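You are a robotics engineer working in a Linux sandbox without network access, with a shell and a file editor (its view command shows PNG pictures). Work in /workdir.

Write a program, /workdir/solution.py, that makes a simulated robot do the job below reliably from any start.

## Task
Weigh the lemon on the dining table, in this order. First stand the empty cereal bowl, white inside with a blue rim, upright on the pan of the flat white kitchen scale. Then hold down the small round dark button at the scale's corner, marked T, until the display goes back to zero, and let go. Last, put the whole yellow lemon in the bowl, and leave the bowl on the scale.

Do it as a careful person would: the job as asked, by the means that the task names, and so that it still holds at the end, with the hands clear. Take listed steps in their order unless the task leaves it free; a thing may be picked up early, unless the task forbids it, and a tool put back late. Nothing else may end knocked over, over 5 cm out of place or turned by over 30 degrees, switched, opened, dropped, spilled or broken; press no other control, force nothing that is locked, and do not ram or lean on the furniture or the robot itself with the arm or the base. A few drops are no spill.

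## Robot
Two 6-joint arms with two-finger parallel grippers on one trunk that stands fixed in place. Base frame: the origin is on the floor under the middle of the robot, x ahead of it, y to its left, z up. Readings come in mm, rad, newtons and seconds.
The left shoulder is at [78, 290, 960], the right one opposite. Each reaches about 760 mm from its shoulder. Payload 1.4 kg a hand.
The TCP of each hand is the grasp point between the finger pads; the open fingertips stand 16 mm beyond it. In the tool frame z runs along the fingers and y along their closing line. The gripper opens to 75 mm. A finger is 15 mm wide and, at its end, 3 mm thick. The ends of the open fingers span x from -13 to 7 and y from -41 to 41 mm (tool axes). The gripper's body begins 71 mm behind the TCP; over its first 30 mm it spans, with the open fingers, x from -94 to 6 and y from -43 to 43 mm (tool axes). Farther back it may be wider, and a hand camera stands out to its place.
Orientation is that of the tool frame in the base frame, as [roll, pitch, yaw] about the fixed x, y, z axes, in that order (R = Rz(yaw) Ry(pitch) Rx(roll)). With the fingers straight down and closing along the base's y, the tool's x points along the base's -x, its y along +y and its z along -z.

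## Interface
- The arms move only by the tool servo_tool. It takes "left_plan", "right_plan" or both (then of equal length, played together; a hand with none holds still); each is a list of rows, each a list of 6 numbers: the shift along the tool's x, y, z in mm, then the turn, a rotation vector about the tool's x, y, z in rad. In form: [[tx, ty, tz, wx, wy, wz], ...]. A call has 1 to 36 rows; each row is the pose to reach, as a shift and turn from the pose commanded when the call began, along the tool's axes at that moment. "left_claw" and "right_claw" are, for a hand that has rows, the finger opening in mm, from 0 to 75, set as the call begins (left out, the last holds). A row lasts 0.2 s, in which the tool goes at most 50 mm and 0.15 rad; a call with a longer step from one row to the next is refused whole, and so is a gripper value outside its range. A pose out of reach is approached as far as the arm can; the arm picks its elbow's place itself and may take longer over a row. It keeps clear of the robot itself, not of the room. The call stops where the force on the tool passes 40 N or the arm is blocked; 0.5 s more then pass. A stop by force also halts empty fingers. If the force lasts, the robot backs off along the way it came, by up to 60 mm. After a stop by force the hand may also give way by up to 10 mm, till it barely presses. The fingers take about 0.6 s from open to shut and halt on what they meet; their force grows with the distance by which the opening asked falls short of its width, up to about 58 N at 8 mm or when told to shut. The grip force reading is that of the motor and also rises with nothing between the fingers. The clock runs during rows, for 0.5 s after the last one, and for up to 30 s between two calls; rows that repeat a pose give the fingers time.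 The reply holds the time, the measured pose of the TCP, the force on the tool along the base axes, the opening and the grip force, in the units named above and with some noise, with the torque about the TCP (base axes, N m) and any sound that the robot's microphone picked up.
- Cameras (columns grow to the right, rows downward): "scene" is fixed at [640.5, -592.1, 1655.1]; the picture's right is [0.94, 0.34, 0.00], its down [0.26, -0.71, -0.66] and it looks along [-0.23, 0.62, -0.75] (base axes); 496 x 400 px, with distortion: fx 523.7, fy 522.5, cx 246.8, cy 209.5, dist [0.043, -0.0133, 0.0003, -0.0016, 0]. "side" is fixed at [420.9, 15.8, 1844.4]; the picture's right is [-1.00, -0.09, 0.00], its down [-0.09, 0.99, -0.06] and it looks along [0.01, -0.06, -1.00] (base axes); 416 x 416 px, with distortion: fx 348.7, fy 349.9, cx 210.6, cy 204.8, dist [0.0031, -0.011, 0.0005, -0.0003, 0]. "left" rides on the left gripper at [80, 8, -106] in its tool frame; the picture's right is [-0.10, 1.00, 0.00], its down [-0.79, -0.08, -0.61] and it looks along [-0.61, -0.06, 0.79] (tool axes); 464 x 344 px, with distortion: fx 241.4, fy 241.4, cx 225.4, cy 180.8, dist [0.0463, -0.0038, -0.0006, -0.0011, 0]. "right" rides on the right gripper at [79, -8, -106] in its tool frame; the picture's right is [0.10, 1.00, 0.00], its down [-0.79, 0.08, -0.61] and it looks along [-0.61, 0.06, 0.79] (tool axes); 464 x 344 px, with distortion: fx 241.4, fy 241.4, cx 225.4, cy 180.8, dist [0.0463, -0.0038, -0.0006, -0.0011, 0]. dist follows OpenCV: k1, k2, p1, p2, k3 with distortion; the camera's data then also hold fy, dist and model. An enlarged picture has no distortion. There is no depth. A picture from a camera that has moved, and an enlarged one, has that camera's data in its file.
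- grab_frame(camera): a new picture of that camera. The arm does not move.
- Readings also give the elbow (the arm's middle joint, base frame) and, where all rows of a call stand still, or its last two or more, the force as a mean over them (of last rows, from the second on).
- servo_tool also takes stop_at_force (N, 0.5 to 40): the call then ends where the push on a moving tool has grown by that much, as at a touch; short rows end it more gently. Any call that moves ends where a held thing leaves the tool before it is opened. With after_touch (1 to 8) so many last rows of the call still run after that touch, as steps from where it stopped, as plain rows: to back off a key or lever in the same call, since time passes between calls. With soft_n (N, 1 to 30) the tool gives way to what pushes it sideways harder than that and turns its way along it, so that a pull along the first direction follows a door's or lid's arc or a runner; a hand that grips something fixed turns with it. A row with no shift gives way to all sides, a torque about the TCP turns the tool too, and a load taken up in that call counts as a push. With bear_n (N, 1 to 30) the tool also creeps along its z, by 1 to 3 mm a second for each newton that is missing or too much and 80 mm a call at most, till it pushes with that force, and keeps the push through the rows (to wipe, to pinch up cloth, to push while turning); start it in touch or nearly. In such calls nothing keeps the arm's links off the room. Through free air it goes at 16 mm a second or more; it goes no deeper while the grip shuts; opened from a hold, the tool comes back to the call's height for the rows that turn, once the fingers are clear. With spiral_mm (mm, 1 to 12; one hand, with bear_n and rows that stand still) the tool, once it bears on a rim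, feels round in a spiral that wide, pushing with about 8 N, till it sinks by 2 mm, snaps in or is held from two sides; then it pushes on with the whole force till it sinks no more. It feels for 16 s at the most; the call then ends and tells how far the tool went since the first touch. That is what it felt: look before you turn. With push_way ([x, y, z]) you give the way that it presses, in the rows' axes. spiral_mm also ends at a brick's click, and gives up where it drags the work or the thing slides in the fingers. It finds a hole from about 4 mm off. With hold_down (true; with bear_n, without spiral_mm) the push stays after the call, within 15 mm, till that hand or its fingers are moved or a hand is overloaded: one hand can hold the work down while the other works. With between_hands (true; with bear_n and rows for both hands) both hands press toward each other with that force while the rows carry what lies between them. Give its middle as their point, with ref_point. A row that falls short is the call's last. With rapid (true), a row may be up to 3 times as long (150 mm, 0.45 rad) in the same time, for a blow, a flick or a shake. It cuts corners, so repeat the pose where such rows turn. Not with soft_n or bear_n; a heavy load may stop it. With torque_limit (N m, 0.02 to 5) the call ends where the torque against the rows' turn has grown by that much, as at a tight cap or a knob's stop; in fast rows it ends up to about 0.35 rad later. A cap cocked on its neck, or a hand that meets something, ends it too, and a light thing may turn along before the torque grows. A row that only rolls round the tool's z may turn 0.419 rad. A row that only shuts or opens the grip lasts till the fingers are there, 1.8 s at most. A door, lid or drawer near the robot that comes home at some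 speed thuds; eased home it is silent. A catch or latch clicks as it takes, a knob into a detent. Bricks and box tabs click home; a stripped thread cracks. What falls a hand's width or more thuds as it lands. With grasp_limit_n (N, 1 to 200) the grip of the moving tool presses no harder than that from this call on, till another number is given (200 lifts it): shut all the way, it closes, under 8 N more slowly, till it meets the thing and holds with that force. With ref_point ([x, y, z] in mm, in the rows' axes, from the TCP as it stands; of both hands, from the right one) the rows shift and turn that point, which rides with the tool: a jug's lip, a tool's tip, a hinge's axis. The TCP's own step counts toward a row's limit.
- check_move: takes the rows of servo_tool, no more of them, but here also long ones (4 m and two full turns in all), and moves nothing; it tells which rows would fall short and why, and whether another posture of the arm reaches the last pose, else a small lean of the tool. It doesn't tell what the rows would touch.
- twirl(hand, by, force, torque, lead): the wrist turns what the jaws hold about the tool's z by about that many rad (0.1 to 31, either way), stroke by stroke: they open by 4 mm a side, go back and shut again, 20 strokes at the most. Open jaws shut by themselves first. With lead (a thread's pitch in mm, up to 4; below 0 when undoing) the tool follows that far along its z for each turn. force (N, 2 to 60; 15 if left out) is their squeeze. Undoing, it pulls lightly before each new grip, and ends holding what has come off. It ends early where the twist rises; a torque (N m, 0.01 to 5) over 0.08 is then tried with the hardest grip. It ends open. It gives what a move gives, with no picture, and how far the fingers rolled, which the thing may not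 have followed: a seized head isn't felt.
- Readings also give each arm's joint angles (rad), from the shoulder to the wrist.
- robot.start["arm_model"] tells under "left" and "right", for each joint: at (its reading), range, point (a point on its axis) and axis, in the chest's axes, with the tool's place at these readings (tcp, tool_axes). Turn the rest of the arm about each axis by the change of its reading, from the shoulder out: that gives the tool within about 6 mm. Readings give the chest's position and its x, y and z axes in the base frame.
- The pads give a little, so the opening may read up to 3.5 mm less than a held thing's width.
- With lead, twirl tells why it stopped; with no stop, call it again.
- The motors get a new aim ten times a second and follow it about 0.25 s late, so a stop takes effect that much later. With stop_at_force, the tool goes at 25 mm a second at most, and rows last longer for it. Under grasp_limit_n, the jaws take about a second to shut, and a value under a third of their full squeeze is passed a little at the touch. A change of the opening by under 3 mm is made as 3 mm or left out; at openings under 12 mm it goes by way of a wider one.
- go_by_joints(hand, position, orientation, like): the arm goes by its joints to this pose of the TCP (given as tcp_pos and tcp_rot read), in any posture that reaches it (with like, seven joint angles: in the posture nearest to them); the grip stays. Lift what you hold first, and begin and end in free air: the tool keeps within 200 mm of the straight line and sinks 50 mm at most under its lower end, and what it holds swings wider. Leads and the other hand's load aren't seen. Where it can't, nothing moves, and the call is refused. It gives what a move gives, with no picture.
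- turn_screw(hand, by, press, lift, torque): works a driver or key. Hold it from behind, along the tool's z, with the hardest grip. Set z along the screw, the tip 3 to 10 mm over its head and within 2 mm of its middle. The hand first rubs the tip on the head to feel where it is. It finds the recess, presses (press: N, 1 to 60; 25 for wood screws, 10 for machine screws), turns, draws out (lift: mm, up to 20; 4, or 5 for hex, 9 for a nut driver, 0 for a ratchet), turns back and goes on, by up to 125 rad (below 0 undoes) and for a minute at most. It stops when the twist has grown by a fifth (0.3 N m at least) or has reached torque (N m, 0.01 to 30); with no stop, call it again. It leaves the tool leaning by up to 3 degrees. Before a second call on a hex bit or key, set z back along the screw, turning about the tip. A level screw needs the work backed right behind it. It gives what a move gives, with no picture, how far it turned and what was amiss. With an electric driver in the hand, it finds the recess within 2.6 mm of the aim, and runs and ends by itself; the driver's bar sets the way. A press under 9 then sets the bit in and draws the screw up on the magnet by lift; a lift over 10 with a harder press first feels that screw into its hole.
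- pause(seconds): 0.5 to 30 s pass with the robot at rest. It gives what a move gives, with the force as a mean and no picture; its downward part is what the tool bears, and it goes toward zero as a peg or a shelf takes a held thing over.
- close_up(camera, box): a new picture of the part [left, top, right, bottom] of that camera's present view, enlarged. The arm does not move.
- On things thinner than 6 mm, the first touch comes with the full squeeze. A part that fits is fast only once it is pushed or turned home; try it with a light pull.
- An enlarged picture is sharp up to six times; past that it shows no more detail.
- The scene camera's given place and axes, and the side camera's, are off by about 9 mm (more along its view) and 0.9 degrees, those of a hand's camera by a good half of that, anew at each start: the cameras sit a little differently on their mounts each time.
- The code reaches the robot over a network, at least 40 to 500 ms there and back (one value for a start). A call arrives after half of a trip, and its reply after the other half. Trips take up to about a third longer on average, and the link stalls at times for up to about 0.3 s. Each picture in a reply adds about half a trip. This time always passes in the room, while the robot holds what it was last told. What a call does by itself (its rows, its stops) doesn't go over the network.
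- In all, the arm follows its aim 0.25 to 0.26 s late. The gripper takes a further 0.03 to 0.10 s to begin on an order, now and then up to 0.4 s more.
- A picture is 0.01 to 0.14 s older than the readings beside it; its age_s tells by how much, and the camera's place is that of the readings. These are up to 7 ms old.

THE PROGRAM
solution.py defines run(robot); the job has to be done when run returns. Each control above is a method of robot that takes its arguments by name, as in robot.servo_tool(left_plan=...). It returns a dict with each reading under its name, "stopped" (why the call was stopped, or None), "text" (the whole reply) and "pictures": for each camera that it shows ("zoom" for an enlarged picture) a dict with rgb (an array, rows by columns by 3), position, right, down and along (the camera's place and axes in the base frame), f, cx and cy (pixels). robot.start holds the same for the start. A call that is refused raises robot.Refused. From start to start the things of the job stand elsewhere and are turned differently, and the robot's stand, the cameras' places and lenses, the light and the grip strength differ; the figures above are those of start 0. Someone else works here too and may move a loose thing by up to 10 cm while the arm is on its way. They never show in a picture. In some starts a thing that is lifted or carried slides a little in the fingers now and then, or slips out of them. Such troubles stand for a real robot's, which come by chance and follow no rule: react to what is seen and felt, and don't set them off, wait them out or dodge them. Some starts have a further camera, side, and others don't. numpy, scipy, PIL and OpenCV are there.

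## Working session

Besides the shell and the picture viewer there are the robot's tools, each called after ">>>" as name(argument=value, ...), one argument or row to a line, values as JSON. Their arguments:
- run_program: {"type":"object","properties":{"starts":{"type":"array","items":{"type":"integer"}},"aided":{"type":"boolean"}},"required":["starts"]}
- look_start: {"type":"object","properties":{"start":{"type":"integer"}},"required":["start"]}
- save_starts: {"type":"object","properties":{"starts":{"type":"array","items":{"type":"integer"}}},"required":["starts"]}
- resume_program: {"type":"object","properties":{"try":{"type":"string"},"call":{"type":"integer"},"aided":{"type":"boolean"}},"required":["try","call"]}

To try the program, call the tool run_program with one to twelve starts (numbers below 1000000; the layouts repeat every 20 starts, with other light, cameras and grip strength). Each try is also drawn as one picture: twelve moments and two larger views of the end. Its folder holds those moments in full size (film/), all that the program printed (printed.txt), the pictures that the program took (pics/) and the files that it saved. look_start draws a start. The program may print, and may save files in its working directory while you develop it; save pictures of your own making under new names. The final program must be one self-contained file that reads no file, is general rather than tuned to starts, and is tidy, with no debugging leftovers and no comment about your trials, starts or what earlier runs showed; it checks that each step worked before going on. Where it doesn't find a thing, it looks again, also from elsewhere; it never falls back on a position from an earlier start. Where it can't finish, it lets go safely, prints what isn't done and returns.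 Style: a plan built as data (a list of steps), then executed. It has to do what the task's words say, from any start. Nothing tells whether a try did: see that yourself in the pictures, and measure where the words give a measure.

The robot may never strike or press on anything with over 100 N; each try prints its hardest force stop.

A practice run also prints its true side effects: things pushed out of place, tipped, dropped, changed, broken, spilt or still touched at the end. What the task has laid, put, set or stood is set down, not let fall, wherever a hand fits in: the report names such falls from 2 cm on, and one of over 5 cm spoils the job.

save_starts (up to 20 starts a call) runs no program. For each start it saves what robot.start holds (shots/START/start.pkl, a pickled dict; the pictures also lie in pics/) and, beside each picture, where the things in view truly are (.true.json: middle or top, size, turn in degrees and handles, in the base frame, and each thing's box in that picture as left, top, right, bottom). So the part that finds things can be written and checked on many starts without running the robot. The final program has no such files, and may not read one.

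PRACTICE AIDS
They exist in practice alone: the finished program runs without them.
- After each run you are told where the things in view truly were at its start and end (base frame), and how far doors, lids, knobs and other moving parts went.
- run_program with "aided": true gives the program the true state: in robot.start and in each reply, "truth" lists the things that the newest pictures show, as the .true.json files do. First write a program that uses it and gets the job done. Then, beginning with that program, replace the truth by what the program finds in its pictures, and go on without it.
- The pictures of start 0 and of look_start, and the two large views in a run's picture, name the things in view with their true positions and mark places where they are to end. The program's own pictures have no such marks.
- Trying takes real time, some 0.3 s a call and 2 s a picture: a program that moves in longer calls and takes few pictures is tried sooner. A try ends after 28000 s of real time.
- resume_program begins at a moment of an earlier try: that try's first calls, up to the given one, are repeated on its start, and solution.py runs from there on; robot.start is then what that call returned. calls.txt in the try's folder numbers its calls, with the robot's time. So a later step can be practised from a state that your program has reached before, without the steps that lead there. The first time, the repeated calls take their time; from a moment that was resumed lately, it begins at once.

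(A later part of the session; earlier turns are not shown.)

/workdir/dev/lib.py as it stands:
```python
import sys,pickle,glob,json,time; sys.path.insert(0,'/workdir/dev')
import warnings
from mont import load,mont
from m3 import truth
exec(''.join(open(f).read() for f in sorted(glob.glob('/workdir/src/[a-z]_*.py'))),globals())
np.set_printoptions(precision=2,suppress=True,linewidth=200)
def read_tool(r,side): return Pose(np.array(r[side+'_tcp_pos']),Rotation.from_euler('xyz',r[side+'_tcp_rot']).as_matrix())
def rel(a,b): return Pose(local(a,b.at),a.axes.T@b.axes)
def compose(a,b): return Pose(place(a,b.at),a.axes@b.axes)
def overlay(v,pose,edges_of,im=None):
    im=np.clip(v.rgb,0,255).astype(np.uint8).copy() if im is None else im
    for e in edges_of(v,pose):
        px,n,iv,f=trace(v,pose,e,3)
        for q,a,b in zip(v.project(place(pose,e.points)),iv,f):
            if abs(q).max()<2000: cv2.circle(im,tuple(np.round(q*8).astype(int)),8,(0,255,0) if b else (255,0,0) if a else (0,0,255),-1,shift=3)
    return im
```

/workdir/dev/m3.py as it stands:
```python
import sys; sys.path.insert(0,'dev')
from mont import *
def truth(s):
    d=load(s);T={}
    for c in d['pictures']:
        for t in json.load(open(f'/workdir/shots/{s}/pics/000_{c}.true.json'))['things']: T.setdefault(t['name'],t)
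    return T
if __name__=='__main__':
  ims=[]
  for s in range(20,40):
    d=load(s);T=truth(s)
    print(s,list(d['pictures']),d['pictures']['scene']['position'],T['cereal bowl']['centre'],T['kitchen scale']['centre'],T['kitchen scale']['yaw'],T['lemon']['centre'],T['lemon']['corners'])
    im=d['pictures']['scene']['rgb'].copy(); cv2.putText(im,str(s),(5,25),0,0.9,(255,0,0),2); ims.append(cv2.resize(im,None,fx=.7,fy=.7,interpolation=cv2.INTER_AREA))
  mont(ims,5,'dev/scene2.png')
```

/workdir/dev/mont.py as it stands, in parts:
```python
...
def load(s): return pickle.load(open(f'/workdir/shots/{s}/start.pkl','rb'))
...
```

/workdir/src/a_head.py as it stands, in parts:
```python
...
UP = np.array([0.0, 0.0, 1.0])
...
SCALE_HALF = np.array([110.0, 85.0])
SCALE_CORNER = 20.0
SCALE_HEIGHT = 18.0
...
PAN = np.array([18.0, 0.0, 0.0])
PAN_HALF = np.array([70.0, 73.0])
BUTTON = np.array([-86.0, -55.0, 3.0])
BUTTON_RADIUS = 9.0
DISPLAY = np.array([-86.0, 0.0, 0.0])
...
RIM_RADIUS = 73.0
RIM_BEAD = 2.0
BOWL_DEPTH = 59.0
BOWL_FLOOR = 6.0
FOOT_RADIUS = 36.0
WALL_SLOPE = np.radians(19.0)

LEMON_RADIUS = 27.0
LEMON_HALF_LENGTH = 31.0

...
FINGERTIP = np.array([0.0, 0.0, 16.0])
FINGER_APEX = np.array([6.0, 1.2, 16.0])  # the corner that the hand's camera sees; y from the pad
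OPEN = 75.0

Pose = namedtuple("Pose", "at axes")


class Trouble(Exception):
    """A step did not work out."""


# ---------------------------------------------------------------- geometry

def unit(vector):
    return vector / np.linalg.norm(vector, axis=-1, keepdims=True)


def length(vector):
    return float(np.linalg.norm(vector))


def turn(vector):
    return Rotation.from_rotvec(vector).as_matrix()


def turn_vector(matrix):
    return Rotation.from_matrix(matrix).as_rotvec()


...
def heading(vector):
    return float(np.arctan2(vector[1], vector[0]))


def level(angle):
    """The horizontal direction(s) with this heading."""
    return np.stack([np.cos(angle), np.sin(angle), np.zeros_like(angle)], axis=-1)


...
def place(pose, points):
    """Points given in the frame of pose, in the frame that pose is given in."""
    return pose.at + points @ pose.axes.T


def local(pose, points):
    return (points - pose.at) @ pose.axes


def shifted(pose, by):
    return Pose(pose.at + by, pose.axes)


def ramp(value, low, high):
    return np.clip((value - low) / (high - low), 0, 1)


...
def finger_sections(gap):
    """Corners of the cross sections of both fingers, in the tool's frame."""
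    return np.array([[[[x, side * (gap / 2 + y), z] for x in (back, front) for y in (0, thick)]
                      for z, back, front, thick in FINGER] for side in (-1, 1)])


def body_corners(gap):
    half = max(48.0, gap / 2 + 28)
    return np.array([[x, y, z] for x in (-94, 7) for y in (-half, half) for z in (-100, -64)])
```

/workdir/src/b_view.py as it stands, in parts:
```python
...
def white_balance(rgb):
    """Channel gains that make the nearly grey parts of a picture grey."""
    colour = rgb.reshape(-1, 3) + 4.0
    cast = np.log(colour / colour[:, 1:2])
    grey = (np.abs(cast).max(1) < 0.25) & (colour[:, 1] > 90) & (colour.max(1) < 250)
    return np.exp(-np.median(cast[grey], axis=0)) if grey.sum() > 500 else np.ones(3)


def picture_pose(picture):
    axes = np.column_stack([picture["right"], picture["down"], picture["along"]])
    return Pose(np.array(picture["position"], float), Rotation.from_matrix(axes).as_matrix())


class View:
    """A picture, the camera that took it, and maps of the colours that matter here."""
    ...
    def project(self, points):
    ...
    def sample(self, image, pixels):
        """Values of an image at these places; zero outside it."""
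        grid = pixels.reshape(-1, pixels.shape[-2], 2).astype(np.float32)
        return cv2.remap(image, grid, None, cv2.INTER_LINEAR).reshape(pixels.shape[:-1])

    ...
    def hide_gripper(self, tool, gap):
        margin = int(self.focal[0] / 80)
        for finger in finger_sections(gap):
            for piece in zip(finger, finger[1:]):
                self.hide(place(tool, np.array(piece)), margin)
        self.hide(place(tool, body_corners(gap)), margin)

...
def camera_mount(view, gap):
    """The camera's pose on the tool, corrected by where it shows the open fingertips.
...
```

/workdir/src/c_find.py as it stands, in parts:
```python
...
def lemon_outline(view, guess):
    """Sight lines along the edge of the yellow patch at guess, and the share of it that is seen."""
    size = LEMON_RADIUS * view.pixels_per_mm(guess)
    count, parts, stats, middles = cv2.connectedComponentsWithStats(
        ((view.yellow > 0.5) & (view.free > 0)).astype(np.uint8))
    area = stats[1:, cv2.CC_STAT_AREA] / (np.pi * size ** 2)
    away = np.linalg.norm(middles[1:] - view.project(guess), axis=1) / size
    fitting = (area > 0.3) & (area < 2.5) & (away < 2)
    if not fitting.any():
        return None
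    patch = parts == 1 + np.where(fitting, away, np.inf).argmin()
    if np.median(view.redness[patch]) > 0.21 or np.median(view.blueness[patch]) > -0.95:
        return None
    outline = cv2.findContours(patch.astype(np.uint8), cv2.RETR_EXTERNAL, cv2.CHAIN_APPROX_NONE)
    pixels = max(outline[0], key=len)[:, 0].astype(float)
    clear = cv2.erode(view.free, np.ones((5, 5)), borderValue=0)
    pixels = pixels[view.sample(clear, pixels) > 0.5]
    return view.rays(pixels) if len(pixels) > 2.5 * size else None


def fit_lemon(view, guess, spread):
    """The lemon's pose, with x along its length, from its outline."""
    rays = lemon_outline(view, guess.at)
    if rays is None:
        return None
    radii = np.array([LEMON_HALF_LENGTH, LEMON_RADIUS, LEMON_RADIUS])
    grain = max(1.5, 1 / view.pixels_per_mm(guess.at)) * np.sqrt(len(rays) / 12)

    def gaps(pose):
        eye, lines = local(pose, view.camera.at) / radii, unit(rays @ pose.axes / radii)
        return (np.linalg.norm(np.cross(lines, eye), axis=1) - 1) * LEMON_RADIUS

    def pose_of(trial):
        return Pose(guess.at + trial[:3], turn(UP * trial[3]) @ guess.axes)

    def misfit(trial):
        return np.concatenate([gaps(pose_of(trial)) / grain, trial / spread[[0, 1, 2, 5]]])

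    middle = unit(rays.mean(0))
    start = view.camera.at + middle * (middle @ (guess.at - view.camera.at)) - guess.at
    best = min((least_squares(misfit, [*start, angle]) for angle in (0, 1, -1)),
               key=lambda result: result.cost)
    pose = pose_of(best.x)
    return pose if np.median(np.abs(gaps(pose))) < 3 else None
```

```bash
cd /workdir; python3 - <<'E'
s=open('src/a_head.py').read()
s=s.replace("SCALE_CORNER = 20.0","SCALE_CORNER = 20.5").replace("BUTTON_RADIUS = 9.0","BUTTON_RADIUS = 8.8").replace("-55.0, 3.0])","-55.0, 2.7])")
s=s.replace("LEMON_RADIUS = 27.0\nLEMON_HALF_LENGTH = 31.0","LEMON_RADIUS = 26.7\nLEMON_HALF_LENGTH = 29.5")
s=s.replace('''def shifted(pose, by):
    return Pose(pose.at + by, pose.axes)
''','''def compose(outer, inner):
    return Pose(outer.at + (outer.axes @ inner.at[..., None])[..., 0], outer.axes @ inner.axes)


def inverse(pose):
    back = np.swapaxes(pose.axes, -1, -2)
    return Pose(-(back @ pose.at[..., None])[..., 0], back)


def shifted(pose, by):
    return Pose(pose.at + by, pose.axes)


def backed(pose, distance):
    """A tool pose drawn back along its fingers."""
    return shifted(pose, -distance * pose.axes[..., 2])


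def pick(poses, index):
    return Pose(poses.at[index], poses.axes[index])


def flat_distance(a, b):
    return length((a - b)[:2])
''')
s=s.replace("WALL_SLOPE = np.radians(19.0)\n","WALL_SLOPE = np.radians(19.0)\nBOWL_PROFILE = np.array([[0, -56], [35, -56], [62.5, -30], [RIM_RADIUS, 0]], float)  # radius, z\n")
open('src/a_head.py','w').write(s)
s=open('src/c_find.py').read()
s=s.replace("""    return view.rays(pixels) if len(pixels) > 2.5 * size else None""","""    if len(pixels) < 2.5 * size:
        return None
    return view.rays(pixels + 0.5 * unit(pixels - pixels.mean(0)))""")
s=s.replace('''"""Sight lines along the edge of the yellow patch at guess, and the share of it that is seen."""''','''"""Sight lines along the edge of the lemon-coloured patch at guess."""''')
s=s.replace('''def fit_lemon(view, guess, spread):
    """The lemon's pose, with x along its length, from its outline."""
    rays = lemon_outline(view, guess.at)
    if rays is None:
        return None
''','''def fit_lemon(view, guesses, spread):
    """The lemon's pose, with x along its length, at the first guess that shows its outline."""
    for guess in guesses:
        rays = lemon_outline(view, guess.at)
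        pose = None if rays is None else fit_lemon_outline(view, rays, guess, spread)
        if pose:
            return pose
    return None


def fit_lemon_outline(view, rays, guess, spread):
''')
s=s.replace("""        return np.concatenate([gaps(pose_of(trial)) / grain, trial / spread[[0, 1, 2, 5]]])""","""        return np.concatenate([gaps(pose_of(trial)) / grain, trial[:3] / spread[:3]])""")
s=s.replace("np.sqrt(len(rays) / 12)","np.sqrt(len(rays) / 25)")
s+='''
def read_display(view, scale):
    """Whether the display shows "zero" or a "weight"; None if it can't be read."""
    across, down = np.meshgrid(np.arange(-28.5, 28.6, 0.25), np.arange(-11, 11.1, 0.25))
    face = DISPLAY + np.stack([-down, -across, 0 * down], axis=-1)
    pixels = view.project(place(scale, face))
    if view.sample(view.free, pixels).mean() < 0.99 or view.sample(view.green, pixels).mean() < 0.3:
        return None
    light = cv2.GaussianBlur(view.sample(view.light, pixels), (0, 0), 1.0)
    light /= cv2.morphologyEx(light, cv2.MORPH_CLOSE, np.ones((21, 21)))
    ink = (light < (np.percentile(light, 2) + np.median(light)) / 2).astype(np.uint8)
    _, parts, stats, _ = cv2.connectedComponentsWithStats(ink)
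    glyphs = sorted((left, width, height, label)
                    for label, (left, _, width, height, area) in enumerate(stats)
                    if label and area > 60)
    if len(glyphs) < 2 or np.percentile(light, 2) > 0.8:
        return None
    if glyphs[-1][0] + glyphs[-1][1] - glyphs[0][0] > 4 * 31:
        return "weight"
    gaps = cv2.connectedComponentsWithStats((parts != glyphs[0][3]).astype(np.uint8))[2][2:]
    ring = len(gaps) == 1 and gaps[0, cv2.CC_STAT_HEIGHT] > 0.45 * glyphs[0][2]
    return "zero" if len(glyphs) == 2 and ring else None


Thing = namedtuple("Thing", "name height radius probes fit step headings")
SCALE = Thing("scale", SCALE_HEIGHT, 150, scale_probes, fit_scale, 12, 24)
BOWL = Thing("bowl", BOWL_DEPTH, 100, bowl_probes, fit_bowl, 7, 1)
LEMON = Thing("lemon", LEMON_RADIUS, 60, lemon_probes, fit_lemon, 7, 1)

'''
open('src/c_find.py','w').write(s)
E
cat > src/d_arm.py <<'E'

# ---------------------------------------------------------------- arms

class Arm:
    """One arm with its camera.

    Poses handed in and out are true to the vertical: `skew` is the turn by which the hand
    differs from its reading, as its camera last saw it.
    """

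    def __init__(self, robot, side):
        self.robot, self.side, self.reply = robot, side, robot.start
        model = robot.start["arm_model"][side]
        chest = Pose(np.array(robot.start["chest position"]), np.array(robot.start["chest axes"]).T)
        self.real = np.linalg.norm(model["axis"], axis=1) > 0.5
        self.zero, self.limits = np.array(model["at"])[self.real], np.array(model["range"])[self.real]
        self.pivots = place(chest, np.array(model["point"])[self.real])
        self.spindles = unit(np.array(model["axis"])[self.real] @ chest.axes.T)
        axes = Rotation.from_matrix(np.transpose(model["tool_axes"])).as_matrix()
        self.hand = compose(chest, Pose(np.array(model["tcp"]), axes))
        self.skew = np.eye(3)
        picture = robot.start["pictures"][side]
        self.gains = white_balance(picture["rgb"])
        self.given_mount = self.mount = compose(inverse(self.tool), picture_pose(picture))
        self.brightest = picture["rgb"]
        self.calibrated = False

    @property
    def tool(self):
        axes = Rotation.from_euler("xyz", self.reply[self.side + "_tcp_rot"]).as_matrix()
        return Pose(np.array(self.reply[self.side + "_tcp_pos"]), self.skew @ axes)

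    @property
    def joints(self):
        return np.array(self.reply[self.side + "_joint angles"])[self.real]

    @property
    def gap(self):
        return self.reply[self.side + "_finger_gap"]

    def bearing(self, point):
        return heading(point - self.pivots[0])

    def forward(self, joints):
        """Tool poses for rows of joint angles, with each joint's axis and a point on it."""
        link = Pose(np.zeros((len(joints), 3)), np.tile(np.eye(3), (len(joints), 1, 1)))
        spindles, pivots = [], []
        for spindle, pivot, angle in zip(self.spindles, self.pivots, (joints - self.zero).T):
            spindles.append(link.axes @ spindle)
            pivots.append(link.at + link.axes @ pivot)
            swing = turn(angle[:, None] * spindle)
            link = compose(link, Pose(pivot - swing @ pivot, swing))
        tool = compose(link, self.hand)
        return Pose(tool.at, self.skew @ tool.axes), np.stack(spindles, 1), np.stack(pivots, 1)

    def solve(self, poses):
        """Joint angles for tool poses, and whether they reach them."""
        at, axes = np.reshape(poses.at, (-1, 3)), np.reshape(poses.axes, (-1, 3, 3))
        joints = np.tile([0, 0.6, 1.6, 0.6, np.pi / 2, 0], (len(at), 1))
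        for _ in range(30):
            tool, spindles, pivots = self.forward(joints)
            twist = turn_vector(axes @ tool.axes.transpose(0, 2, 1)) @ self.skew
            error = np.hstack([at - tool.at, 200 * twist])
            rate = np.concatenate([np.cross(spindles, tool.at[:, None] - pivots), 200 * spindles], 2)
            step = np.linalg.solve(rate @ rate.transpose(0, 2, 1) + 100 * np.eye(6),
                                   rate @ error[..., None])[..., 0]
            step /= np.maximum(1, np.abs(step).max(1, keepdims=True) / 0.4)
            joints = np.clip(joints + step, *self.limits.T)
        return joints, np.linalg.norm(error, axis=1) < 1

    def strain(self, poses):
        """A cost for each pose: zero at ease, about one near a limit, huge out of reach."""
        joints, reached = self.solve(poses)
        room = np.minimum(joints - self.limits[:, 0], self.limits[:, 1] - joints)
        tight = ramp(room, 0.22, 0.0) ** 2
        stretched = ramp(joints[:, 2], 1.0, 0.2) ** 2
        return np.where(reached, 3 * (tight.sum(1) + stretched), 1e3)

    def servo(self, rows, opening=None, **options):
        if opening is not None:
            options[self.side + "_claw"] = float(opening)
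        self.reply = self.robot.servo_tool(**{self.side + "_plan": np.asarray(rows).tolist()}, **options)
        return self.reply["stopped"]

    def follow(self, path, **options):
        """Run through tool poses, one a row. Gives the reason if the robot stopped early."""
        origin = self.tool
        for first in range(0, len(path.at), 34):
            part = pick(path, slice(first, first + 34))
            steps = compose(inverse(origin), part)
            rows = np.hstack([steps.at, turn_vector(steps.axes)])
            stopped = self.servo(np.vstack([rows, rows[-1:]]), **options)
            if stopped:
                return stopped
            origin = pick(part, -1)
        return None

    def line(self, target, pace):
        tool = self.tool
        swing = turn_vector(target.axes @ tool.axes.T)
        count = int(max(length(target.at - tool.at) / pace, length(swing) / min(0.1, pace / 200))) + 1
        shares = np.arange(1, count + 1)[:, None] / count
        return Pose(tool.at + shares * (target.at - tool.at), turn(shares * swing) @ tool.axes)

    def move(self, target, pace=20.0, **options):
        """Go straight to a pose, at so many mm a row."""
        stopped = self.follow(self.line(target, pace), **options)
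        if stopped:
            raise Trouble(f"the {self.side} arm stopped: {stopped}")

    def settle(self, target, within=2.0, pace=12.0, **options):
        """Go to a pose, and make up for what the soft joints fall short."""
        for _ in range(3):
            self.move(target, pace, **options)
            if length(self.tool.at - target.at) < within:
                break

    def travel(self, target, **options):
        """Swing to a pose joint by joint, no lower on the way than at either end."""
        (goal,), (reached,) = self.solve(target)
        if not reached:
            raise Trouble(f"a place is out of the {self.side} arm's reach")
        shares = np.linspace(0, 1, 61)[:, None]
        path = self.forward(self.joints + shares * (goal - self.joints))[0]
        path.at[:] += (1 - shares) * (self.tool.at - path.at[0])
        path.at[:, 2] = np.maximum(path.at[:, 2], min(self.tool.at[2], target.at[2]))
        strides = np.maximum(
            np.linalg.norm(np.diff(path.at, axis=0), axis=1) / 30,
            np.linalg.norm(turn_vector(path.axes[1:] @ path.axes[:-1].transpose(0, 2, 1)), axis=1) / 0.09)
        count = int(60 * strides.max()) + 1
        rows = np.round(np.arange(1, count + 1) * 60 / count).astype(int)
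        stopped = self.follow(pick(path, rows), **options)
        if stopped:
            raise Trouble(f"the {self.side} arm stopped: {stopped}")

    def grip(self, opening, force=200):
        self.servo(np.zeros((7, 6)), opening, grasp_limit_n=force)

    def view_of(self, picture):
        read = compose(picture_pose(picture), inverse(self.given_mount))
        tool = Pose(read.at, self.skew @ read.axes)
        view = View(picture, self.gains, compose(tool, self.mount))
        view.hide_gripper(tool, self.gap)
        return view

    def look(self):
        picture = self.robot.grab_frame(camera=self.side)["pictures"][self.side]
        if not self.calibrated and self.gap > OPEN - 1:
            self.brightest = np.maximum(self.brightest, picture["rgb"])
            fingers = View({**picture, "rgb": self.brightest}, self.gains, self.given_mount)
            mount = camera_mount(fingers, OPEN)
            self.mount, self.calibrated = mount or self.mount, mount is not None
        return self.view_of(picture)

    def true_up(self, pose, upright):
        """Correct `skew` so that a thing seen at pose gets these axes. Gives its new pose."""
        correction, pivot = upright @ pose.axes.T, self.tool.at
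        self.skew = correction @ self.skew
        return Pose(pivot + correction @ (pose.at - pivot), upright)

E
cat > src/e_plan.py <<'E'

# ---------------------------------------------------------------- choosing poses

def gripper_points(gap):
    """Points on the outside of fingers, body and camera, in the tool's frame."""
    shares = np.linspace(0, 1, 4)[:, None, None, None]
    fingers = finger_sections(gap)
    fingers = np.concatenate([fingers, (fingers[:, :, :2] + fingers[:, :, 2:]) / 2], axis=2)
    lengthwise = (1 - shares[..., None]) * fingers[:, :-1] + shares[..., None] * fingers[:, 1:]
    low, high = body_corners(gap)[[0, -1]]
    body = [[x, y, high[2]] for x in np.linspace(low[0], high[0], 6) for y in np.linspace(low[1], high[1], 8)]
    camera = [[x, y, z] for x in (40, 70, 100) for y in (-25, 25) for z in (-125, -88)]
    return np.vstack([lengthwise.reshape(-1, 3), body, camera])


def distance_to_bowl(bowl, points):
    inside = local(bowl, points)
    flat = np.stack([np.hypot(inside[..., 0], inside[..., 1]), inside[..., 2]], axis=-1)
    distances = []
    for start, way in zip(BOWL_PROFILE, np.diff(BOWL_PROFILE, axis=0)):
        share = np.clip((flat - start) @ way / (way @ way), 0, 1)
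        distances.append(np.linalg.norm(flat - start - share[..., None] * way, axis=-1))
    return np.min(distances, axis=0) - RIM_BEAD


def distance_to_scale(scale, points):
    inside = local(scale, points)
    beyond = np.concatenate([np.abs(inside[..., :2]) - SCALE_HALF, inside[..., 2:]], axis=-1)
    return np.linalg.norm(np.maximum(beyond, 0), axis=-1) + np.minimum(beyond.max(-1), 0)


def clearance(poses, gap, distance_to):
    """How near the gripper comes to something in each of these poses."""
    return distance_to(poses.at[:, None] + gripper_points(gap) @ poses.axes.transpose(0, 2, 1)).min(1)


def crowding(distance, wanted):
    return 6 * np.clip(1 - distance / wanted, 0, 3) ** 2


def tool_axes(bearing, leans, rolls):
    """Fingers down, leaned outward along bearing and rolled, for all pairs of these degrees."""
    lean, roll = (np.radians(grid.ravel()) for grid in np.meshgrid(leans, rolls))
    axes = (turn(UP * bearing) @ turn(np.outer(-lean, [0, 1, 0])) @ np.diag([-1.0, 1.0, -1.0])
            @ turn(np.outer(roll, UP)))
    return axes, lean, roll


def cheapest(options, purpose):
    """Of several (arm, poses, costs), the arm and the pose that cost least."""
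    arm, poses, costs = min(options, key=lambda option: option[2].min())
    if costs.min() > 40:
        raise Trouble(f"no arm has the reach and the room to {purpose}")
    return arm, pick(poses, costs.argmin())


def lookouts(arm, point, height):
    """Poses at about this height whose camera shows the point clear of the fingers."""
    axes, lean, roll = tool_axes(arm.bearing(point), np.arange(-10, 46, 5), [-20, 0, 20])
    sight = axes @ (arm.mount.axes @ unit(np.array([0, -0.3, 1])))
    camera = axes @ arm.mount.at
    reach = (height + camera[:, 2] - point[2]) / -sight[:, 2]
    poses = Pose(point - reach[:, None] * sight - camera, axes)
    return arm, poses, arm.strain(poses) + np.abs(lean) + np.abs(roll)


def bowl_grips(bearings, side, pitch):
    """Tool poses in the bowl's frame that pinch its wall at these bearings from its middle."""
    outward = level(bearings)
    down = -np.cos(WALL_SLOPE) * UP - np.sin(WALL_SLOPE) * outward
    closing = side * (np.cos(WALL_SLOPE) * outward - np.sin(WALL_SLOPE) * UP)
    axes = np.stack([np.cross(closing, down), closing, down], axis=-1) @ turn([0, pitch, 0])
    return Pose(RIM_RADIUS * outward + 12 * down - axes @ WALL_PAD, axes)


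def bowl_spins(arm, grip, middle):
    """Tool poses that hold the bowl level at middle by this grip, turned every way."""
    spins = np.radians(np.arange(-80, 81, 10)) + arm.bearing(middle) + np.pi - heading(grip.at)
    return compose(Pose(middle, turn(np.outer(spins, UP))), grip)


def bowl_grasps(arm, bowl, goal, distance_to):
    """Ways to take the bowl by its wall so that it can also be put down at goal."""
    offsets = np.radians(np.arange(-80, 81, 10))
    toward = heading(local(bowl, arm.pivots[0]))
    at, axes, costs = [], [], []
    for side in (1, -1):
        for pitch in np.radians([0, -10, -20]):
            grips = bowl_grips(toward + offsets, side, pitch)
            grasps, drops = compose(bowl, grips), bowl_spins(arm, pick(grips, 0), goal)
            delivery = (arm.strain(drops) + arm.strain(shifted(drops, UP * CARRY))).min()
            facing = unit(goal - bowl.at) @ grasps.axes[:, :, 0].T
            at.append(grasps.at)
            axes.append(grasps.axes)
            costs.append(arm.strain(grasps) + 0.5 * arm.strain(backed(grasps, BOWL_HOVER)) + delivery
                         + crowding(clearance(grasps, BOWL_OPENING, distance_to), 15)
                         + 2 * abs(pitch) + 0.3 * np.abs(offsets) + 0.3 * facing)
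    return arm, Pose(np.concatenate(at), np.concatenate(axes)), np.concatenate(costs)


def lowest_tip(axes):
    """The part of the shut fingers' end that touches a level surface first, from the TCP."""
    corners = finger_sections(0)[:, 0].reshape(-1, 3) @ np.swapaxes(axes, -1, -2)
    weights = np.exp((corners[..., 2:].min(-2, keepdims=True) - corners[..., 2:]) / 1.0)
    return (corners * weights).sum(-2) / weights.sum(-2)


def button_presses(arm, scale, bowl):
    """Poses that set the shut fingers on the button, clear of the bowl, the display in sight."""
    button = place(scale, BUTTON)
    axes, lean, _ = tool_axes(arm.bearing(button), np.arange(0, 36, 5), np.arange(-100, 101, 10))
    poses = Pose(button - lowest_tip(axes), axes)
    cameras = compose(poses, arm.mount)
    corners = place(scale, DISPLAY + [[x, y, 0] for x in (-14, 14) for y in (-34, 34)])
    seen = (corners - cameras.at[:, None]) @ cameras.axes
    across, down = (seen[..., axis] / np.maximum(seen[..., 2], 1) for axis in (0, 1))
    tip = local(arm.mount, FINGERTIP)
    behind_fingers = down - tip[1] / tip[2] - 1.1 * (np.abs(across - tip[0] / tip[2]) - 0.1)
    hidden = np.max([np.abs(across) - 0.85, -down - 0.68, down - 0.3, behind_fingers], axis=(0, 2))
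    shares = np.linspace(0, 1, 12)[:, None, None]
    sight_lines = (1 - shares) * cameras.at + shares * place(scale, DISPLAY + [14, 0, 0])
    costs = (arm.strain(poses) + arm.strain(shifted(poses, UP * BUTTON_HOVER)) + 3 * lean
             + crowding(clearance(poses, 0, lambda points: distance_to_bowl(bowl, points)), 25)
             + crowding(distance_to_bowl(bowl, sight_lines).min(0), 10) + 3 * ramp(hidden, -0.05, 0.1))
    return arm, poses, costs


def lemon_grasps(arm, lemon, distance_to):
    """Poses that take the lemon from above, best across its length."""
    axes, lean, _ = tool_axes(arm.bearing(lemon.at), np.arange(0, 41, 5), np.arange(-100, 101, 10))
    poses = Pose(lemon.at - axes @ LEMON_PAD, axes)
    room = np.min([clearance(backed(poses, back), OPEN, distance_to) for back in (0, 20, 40)], axis=0)
    costs = (arm.strain(poses) + arm.strain(backed(poses, LEMON_HOVER)) + crowding(room, 12)
             + 2 * lean + 2 * np.abs(axes[:, 2, 1]) + 1.5 * (axes[:, :, 1] @ lemon.axes[:, 0]) ** 2)
    return arm, poses, costs


def lemon_seat(bowl):
    """Where the lemon's middle is when it lies in the bowl."""
    return bowl.at + UP * (BOWL_FLOOR + LEMON_RADIUS - BOWL_DEPTH)


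def lemon_drops(arm, bowl, held_at, now):
    """Poses that lay the lemon, held at this point of the tool, in the bowl."""
    seat = lemon_seat(bowl)
    axes, lean, _ = tool_axes(arm.bearing(seat), np.arange(0, 46, 5), np.arange(-100, 101, 10))
    poses = Pose(seat - axes @ held_at, axes)
    room = clearance(poses, OPEN, lambda points: distance_to_bowl(bowl, points))
    swing = np.linalg.norm(turn_vector(axes @ now.T), axis=1)
    costs = (arm.strain(poses) + arm.strain(shifted(poses, UP * OVER_RIM)) + crowding(room, 14)
             + 2 * lean + np.abs(axes[:, 2, 1]) + 0.3 * swing)
    return arm, poses, costs

E
python3 - <<'E'
s=open('/workdir/src/a_head.py').read()
s=s.replace("OPEN = 75.0\n","""OPEN = 75.0
WALL_PAD = np.array([-7.0, 0.0, 3.0])  # the middle of the pads' hold on the bowl's wall
LEMON_PAD = np.array([-4.0, 0.0, 3.0])  # where the lemon's middle lies in the grip

BOWL_OPENING = 44.0
BOWL_HOVER, BUTTON_HOVER, LEMON_HOVER = 85.0, 45.0, 85.0  # from where a thing is first aimed at
CARRY = 18.0  # room under a carried thing
OVER_RIM = BOWL_DEPTH - BOWL_FLOOR + CARRY  # the lemon's way down into the bowl
SAFE_HEIGHT = 135.0  # over the table, for an empty hand on its way
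""")
open('/workdir/src/a_head.py','w').write(s)
E
cat > dev/t_plan.py <<'E'
from lib import *
class R: pass
for s in range(20):
    d=load(s);T=truth(s);r=R();r.start=d
    arms=[Arm(r,x) for x in('left','right')]
    scale=Pose(np.array(T['kitchen scale']['centre'])+UP*9,np.eye(3)); bowl=Pose(np.array(T['cereal bowl']['centre'])+UP*28,np.eye(3)); lemon=Pose(np.array(T['lemon']['centre']),np.eye(3))
    goal=place(scale,PAN)+UP*59; on=Pose(goal,np.eye(3))
    def desc(opts):
        a,p=cheapest(opts,'x'); q=a.solve(p)[0][0]
        return f"{a.side[0]} c{min(o[2].min() for o in opts):.1f} lean{np.degrees(np.arccos(-p.axes[2,2])):.0f} xz{np.degrees(np.arcsin(p.axes[2,0])):.0f} q{q[[2,3,5]]}",a,p
    t0=time.time()
    tab=lambda P: np.minimum(P[...,2]-750,distance_to_scale(scale,P))
    b,_,_=desc([bowl_grasps(a,bowl,goal,tab) for a in arms]); t1=time.time()
    p,a,pp=desc([button_presses(a,scale,on) for a in arms]); cl=clearance(pick(pp,None),0,lambda P:distance_to_bowl(on,P))
    dd=lambda P:np.minimum(tab(P),distance_to_bowl(on,P))
    l,a,pp=desc([lemon_grasps(a,lemon,dd) for a in arms]); cl2=clearance(pick(pp,None),75,dd)
    dr,a,pp=desc([lemon_drops(a,on,LEMON_PAD,pp.axes)]); cl3=clearance(pick(pp,None),75,lambda P:distance_to_bowl(on,P))
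    print(s,'B',b,'| T',p,cl.round(),'| L',l,cl2.round(),'| D',dr,cl3.round(),f'{t1-t0:.1f}')
print([desc([lookouts(a,scale.at,900)])[0] for a in arms])
E
cd dev; sed -i '/^def compose/d' lib.py; python3 t_plan.py
```

```text
0 B r c0.4 lean19 xz-0 q[ 2.    0.3  -1.47] | T r c0.9 lean15 xz-5 q[0.96 0.83 1.14] [25.] | L l c0.2 lean5 xz-5 q[1.2  0.89 0.  ] [13.] | D l c4.6 lean35 xz-35 q[0.94 0.49 0.  ] [4.] 0.4
1 B r c-0.3 lean19 xz-0 q[ 2.39  0.16 -1.45] | T r c0.7 lean10 xz-3 q[1.37 0.73 1.13] [21.] | L l c0.5 lean0 xz0 q[ 1.34  0.9  -0.16] [13.] | D l c4.3 lean35 xz-35 q[1.16 0.38 0.  ] [4.] 0.4
2 B r c-0.3 lean19 xz0 q[ 1.56  0.49 -1.49] | T r c0.5 lean10 xz-2 q[1.21 0.8  1.31] [25.] | L l c0.0 lean0 xz0 q[1.58 0.79 0.16] [14.] | D l c4.1 lean30 xz-30 q[ 1.18  0.48 -0.  ] [4.] 0.4
3 B l c0.0 lean19 xz0 q[0.78 0.86 1.71] | T r c1.1 lean20 xz-3 q[0.97 0.72 1.32] [35.] | L l c0.4 lean10 xz-10 q[ 1.1   0.85 -0.  ] [13.] | D l c4.3 lean35 xz-35 q[ 1.12  0.4  -0.  ] [4.] 0.4
4 B r c-0.3 lean19 xz0 q[ 1.93  0.33 -1.48] | T r c0.7 lean10 xz-3 q[1.37 0.73 1.13] [21.] | L l c0.6 lean10 xz-9 q[0.98 0.91 0.32] [10.] | D l c4.3 lean35 xz-35 q[ 1.16  0.38 -0.  ] [4.] 0.4Traceback (most recent call last):
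  File "/workdir/dev/t_plan.py", line 13, in <module>
    b,_,_=desc([bowl_grasps(a,bowl,goal,tab) for a in arms]); t1=time.time()
          ~~~~^^^^^^^^^^^^^^^^^^^^^^^^^^^^^^^^^^^^^^^^^^^^^^
  File "/workdir/dev/t_plan.py", line 9, in desc
    a,p=cheapest(opts,'x'); q=a.solve(p)[0][0]
        ~~~~~~~~^^^^^^^^^^
  File "<string>", line 796, in cheapest
lib.Trouble: no arm has the reach and the room to x
```

```bash
cd /workdir; ls; ls src dev runs; cat src/a_head.py
```

```text
dev
pics
runs
shots
solution.py
src
start0
dev:
col.py
explib.py
feat.py
kin.py
left.png
lib.py
m2.py
m3.py
meas.py
mont.py
right.png
scene0.png
scene1.png
scene2.png
show.png
show.py
side.png
t_apex.py
t_dims.py
t_fixed.py
t_hand.py
t_plan.py

runs:
003_start0
004_start9

src:
a_head.py
b_view.py
c_find.py
d_arm.py
e_plan.py
"""Weigh the lemon: stand the bowl on the scale, tare, and lay the lemon in the bowl.

The fixed cameras tell roughly where things are. Each grasp, press and set-down is then aimed
with the camera of the hand that does it, by fitting the outline of the thing to its picture.
Lengths are in mm, angles in rad and forces in N.
"""
from collections import namedtuple
from functools import cached_property

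import cv2
import numpy as np
from scipy.optimize import least_squares
from scipy.spatial.transform import Rotation

UP = np.array([0.0, 0.0, 1.0])
TABLE = 750.0  # usual height of a dining table: the first guess of every fit

# The scale's frame lies in the middle of its top, with x pointing away from the display.
SCALE_HALF = np.array([110.0, 85.0])
SCALE_CORNER = 20.5
SCALE_HEIGHT = 18.0
SCALE_PLATE = 5.0
PAN = np.array([18.0, 0.0, 0.0])
PAN_HALF = np.array([70.0, 73.0])
BUTTON = np.array([-86.0, -55.0, 2.7])
BUTTON_RADIUS = 8.8
DISPLAY = np.array([-86.0, 0.0, 0.0])
DISPLAY_HALF = np.array([12.0, 30.0])

# The bowl's frame lies in the middle of its rim.
RIM_RADIUS = 73.0
RIM_BEAD = 2.0
BOWL_DEPTH = 59.0
BOWL_FLOOR = 6.0
FOOT_RADIUS = 36.0
WALL_SLOPE = np.radians(19.0)
BOWL_PROFILE = np.array([[0, -56], [35, -56], [62.5, -30], [RIM_RADIUS, 0]], float)  # radius, z

LEMON_RADIUS = 26.7
LEMON_HALF_LENGTH = 29.5

# A finger in the tool's frame, as sections: z, least x, greatest x, thickness.
FINGER = np.array([[16, -6, 5, 3], [-11, -29, 7, 8], [-38, -52, 7, 20], [-58, -94, 7, 28]], float)
FINGERTIP = np.array([0.0, 0.0, 16.0])
FINGER_APEX = np.array([6.0, 1.2, 16.0])  # the corner that the hand's camera sees; y from the pad
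OPEN = 75.0
WALL_PAD = np.array([-7.0, 0.0, 3.0])  # the middle of the pads' hold on the bowl's wall
LEMON_PAD = np.array([-4.0, 0.0, 3.0])  # where the lemon's middle lies in the grip

BOWL_OPENING = 44.0
BOWL_HOVER, BUTTON_HOVER, LEMON_HOVER = 85.0, 45.0, 85.0  # from where a thing is first aimed at
CARRY = 18.0  # room under a carried thing
OVER_RIM = BOWL_DEPTH - BOWL_FLOOR + CARRY  # the lemon's way down into the bowl
SAFE_HEIGHT = 135.0  # over the table, for an empty hand on its way

Pose = namedtuple("Pose", "at axes")


class Trouble(Exception):
    """A step did not work out."""


# ---------------------------------------------------------------- geometry

def unit(vector):
    return vector / np.linalg.norm(vector, axis=-1, keepdims=True)


def length(vector):
    return float(np.linalg.norm(vector))


def turn(vector):
    return Rotation.from_rotvec(vector).as_matrix()


def turn_vector(matrix):
    return Rotation.from_matrix(matrix).as_rotvec()


def turn_between(a, b):
    """The shortest turn that takes direction a to direction b."""
    axis = np.cross(a, b)
    return turn(axis * np.arctan2(length(axis), a @ b) / max(length(axis), 1e-9))


def heading(vector):
    return float(np.arctan2(vector[1], vector[0]))


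def level(angle):
    """The horizontal direction(s) with this heading."""
    return np.stack([np.cos(angle), np.sin(angle), np.zeros_like(angle)], axis=-1)


def tilt(pose):
    return float(np.arccos(np.clip(pose.axes[2, 2], -1, 1)))


def place(pose, points):
    """Points given in the frame of pose, in the frame that pose is given in."""
    return pose.at + points @ pose.axes.T


def local(pose, points):
    return (points - pose.at) @ pose.axes


def compose(outer, inner):
    return Pose(outer.at + (outer.axes @ inner.at[..., None])[..., 0], outer.axes @ inner.axes)


def inverse(pose):
    back = np.swapaxes(pose.axes, -1, -2)
    return Pose(-(back @ pose.at[..., None])[..., 0], back)


def shifted(pose, by):
    return Pose(pose.at + by, pose.axes)


def backed(pose, distance):
    """A tool pose drawn back along its fingers."""
    return shifted(pose, -distance * pose.axes[..., 2])


def pick(poses, index):
    return Pose(poses.at[index], poses.axes[index])


def flat_distance(a, b):
    return length((a - b)[:2])


def ramp(value, low, high):
    return np.clip((value - low) / (high - low), 0, 1)


def circle(count):
    return level(np.linspace(0, 2 * np.pi, count, endpoint=False))


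def rounded_box(half, corner, spacing):
    """Points round a flat box with rounded corners, and their outward directions."""
    points, outward = [], []
    for quarter in range(4):
        out, along = level(np.array([quarter, quarter + 1]) * np.pi / 2)
        depth, span = np.abs(out[:2]) @ half - corner, np.abs(along[:2]) @ half - corner
        for step in np.linspace(-span, span, 2 * int(2 * span / spacing) + 1)[1::2]:
            points.append((depth + corner) * out + step * along)
            outward.append(out)
        for bend in np.linspace(0, np.pi / 2, 2 * int(1.6 * corner / spacing) + 1)[1::2]:
            outward.append(np.cos(bend) * out + np.sin(bend) * along)
            points.append(depth * out + span * along + corner * outward[-1])
    return np.array(points), np.array(outward)


def finger_sections(gap):
    """Corners of the cross sections of both fingers, in the tool's frame."""
    return np.array([[[[x, side * (gap / 2 + y), z] for x in (back, front) for y in (0, thick)]
                      for z, back, front, thick in FINGER] for side in (-1, 1)])


def body_corners(gap):
    half = max(48.0, gap / 2 + 28)
    return np.array([[x, y, z] for x in (-94, 7) for y in (-half, half) for z in (-100, -64)])
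```

```bash
cd /workdir; cat src/b_view.py
```

```text
# ---------------------------------------------------------------- pictures

def white_balance(rgb):
    """Channel gains that make the nearly grey parts of a picture grey."""
    colour = rgb.reshape(-1, 3) + 4.0
    cast = np.log(colour / colour[:, 1:2])
    grey = (np.abs(cast).max(1) < 0.25) & (colour[:, 1] > 90) & (colour.max(1) < 250)
    return np.exp(-np.median(cast[grey], axis=0)) if grey.sum() > 500 else np.ones(3)


def picture_pose(picture):
    axes = np.column_stack([picture["right"], picture["down"], picture["along"]])
    return Pose(np.array(picture["position"], float), Rotation.from_matrix(axes).as_matrix())


class View:
    """A picture, the camera that took it, and maps of the colours that matter here."""

    def __init__(self, picture, gains, camera=None):
        self.camera = camera or picture_pose(picture)
        self.focal = np.array([picture["f"], picture.get("fy", picture["f"])], float)
        self.centre = np.array([picture["cx"], picture["cy"]], float)
        self.lens = np.array(picture.get("dist", np.zeros(5)), float)
        self.rgb = ((picture["rgb"] + 4.0) * gains).astype(np.float32)
        self.size = np.array(self.rgb.shape[1::-1])
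        self.free = np.ones(self.rgb.shape[:2], np.float32)
        self.light = self.rgb @ np.float32([0.3, 0.59, 0.11])
        red, green, blue = np.log(cv2.GaussianBlur(self.rgb, (0, 0), 0.8)).transpose(2, 0, 1)
        self.redness, self.blueness = red - green, blue - green

    @cached_property
    def white(self):
        return (ramp(self.blueness, -0.26, -0.16) * ramp(self.redness, 0.16, 0.09)
                * ramp(self.blueness - self.redness, 0.26, 0.16) * ramp(self.light, 85, 125))

    @cached_property
    def blue(self):
        return ramp(self.blueness - self.redness, 0.08, 0.25) * ramp(self.light, 50, 75)

    @cached_property
    def green(self):
        return (ramp(-self.redness - self.blueness, 0.05, 0.11) * ramp(self.redness, 0.0, -0.04)
                * ramp(self.blueness, -0.22, -0.14) * ramp(self.light, 70, 100))

    @cached_property
    def yellow(self):
        return ramp(self.blueness, -0.65, -0.95) * ramp(self.redness, 0.36, 0.28)

    @cached_property
    def dark(self):
        return ramp(self.light, 150, 100)

    def project(self, points):
        inside = local(self.camera, points)
        depth = np.maximum(inside[..., 2], 1.0)
        x, y = np.clip(inside[..., 0] / depth, -2, 2), np.clip(inside[..., 1] / depth, -2, 2)
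        k1, k2, p1, p2, k3 = self.lens
        r2 = x * x + y * y
        swell = 1 + r2 * (k1 + r2 * (k2 + r2 * k3))
        bent = np.stack([x * swell + 2 * p1 * x * y + p2 * (r2 + 2 * x * x),
                         y * swell + 2 * p2 * x * y + p1 * (r2 + 2 * y * y)], axis=-1)
        return self.centre + self.focal * bent

    def rays(self, pixels):
        flat = ((np.reshape(pixels, (-1, 1, 2)) - self.centre) / self.focal).astype(np.float64)
        flat = cv2.undistortPoints(flat, np.eye(3), self.lens).reshape(-1, 2)
        return unit(np.column_stack([flat, np.ones(len(flat))])) @ self.camera.axes.T

    def pixels_per_mm(self, point):
        return self.focal[0] / np.maximum(local(self.camera, point)[..., 2], 1.0)

    def sample(self, image, pixels):
        """Values of an image at these places; zero outside it."""
        grid = pixels.reshape(-1, pixels.shape[-2], 2).astype(np.float32)
        return cv2.remap(image, grid, None, cv2.INTER_LINEAR).reshape(pixels.shape[:-1])

    def hide(self, points, margin=3):
        """Leave out of account what lies behind the convex body with these corners."""
        pixels = self.project(points.reshape(-1, 3))
        hull = cv2.convexHull(np.round(pixels).astype(np.int32))
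        cv2.fillConvexPoly(self.free, hull, 0)
        cv2.polylines(self.free, [hull], True, 0, 2 * margin)

    def hide_gripper(self, tool, gap):
        margin = int(self.focal[0] / 80)
        for finger in finger_sections(gap):
            for piece in zip(finger, finger[1:]):
                self.hide(place(tool, np.array(piece)), margin)
        self.hide(place(tool, body_corners(gap)), margin)

    def box_round(self, point, radius):
        """The part of the picture that shows this ball, or None if it lies outside."""
        middle, half = self.project(point), radius * self.pixels_per_mm(point)
        low, high = np.maximum(middle - half, 0), np.minimum(middle + half, self.size)
        return [int(edge) for edge in (*low, *high)] if min(high - low) > max(half, 12) else None


def find_apex(view, expected):
    """The pixel at the end of the dark finger that points up near the expected one."""
    reach = int(view.focal[0] / 9)
    left, top = np.maximum(np.round(expected).astype(int) - reach, 0)
    patch = cv2.resize(view.light[top:top + 2 * reach, left:left + 2 * reach], None, fx=4, fy=4,
                       interpolation=cv2.INTER_CUBIC)
    finger = np.percentile(patch[-8:], 15)
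    ground = np.percentile(patch[:len(patch) // 4], 50)
    if ground < finger + 35:
        return None
    _, parts = cv2.connectedComponents((patch < (finger + ground) / 2).astype(np.uint8))
    base = parts[-1][parts[-1] > 0]
    if not len(base):
        return None
    rows, columns = np.nonzero(parts == np.bincount(base).argmax())
    mm = 4 * view.focal[0] / 147
    end = rows < rows.min() + 2 * mm
    if rows.min() == 0 or np.ptp(columns[end]) > 6 * mm:
        return None
    return np.array([left, top]) + (np.array([columns[end].mean(), rows.min() - 0.5]) - 1.5) / 4


def camera_mount(view, gap):
    """The camera's pose on the tool, corrected by where it shows the open fingertips.

    The view's camera has to be given in the tool's frame.
    """
    tips = np.array([FINGER_APEX * [1, side, 1] + [0, side * gap / 2, 0] for side in (-1, 1)])
    found = [find_apex(view, pixel) for pixel in view.project(tips)]
    if any(pixel is None for pixel in found):
        return None
    rays, given = view.rays(np.array(found)), view.camera

    def corrected(change):
        return Pose(given.at + change[:3], turn(change[3] * given.axes[:, 2]) @ given.axes)

    def misfit(change):
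        camera = corrected(change)
        return np.cross(rays @ given.axes @ camera.axes.T, tips - camera.at).ravel()

    change = least_squares(misfit, np.zeros(4)).x
    return corrected(change) if length(change[:3]) < 30 and abs(change[3]) < 0.045 else None
```

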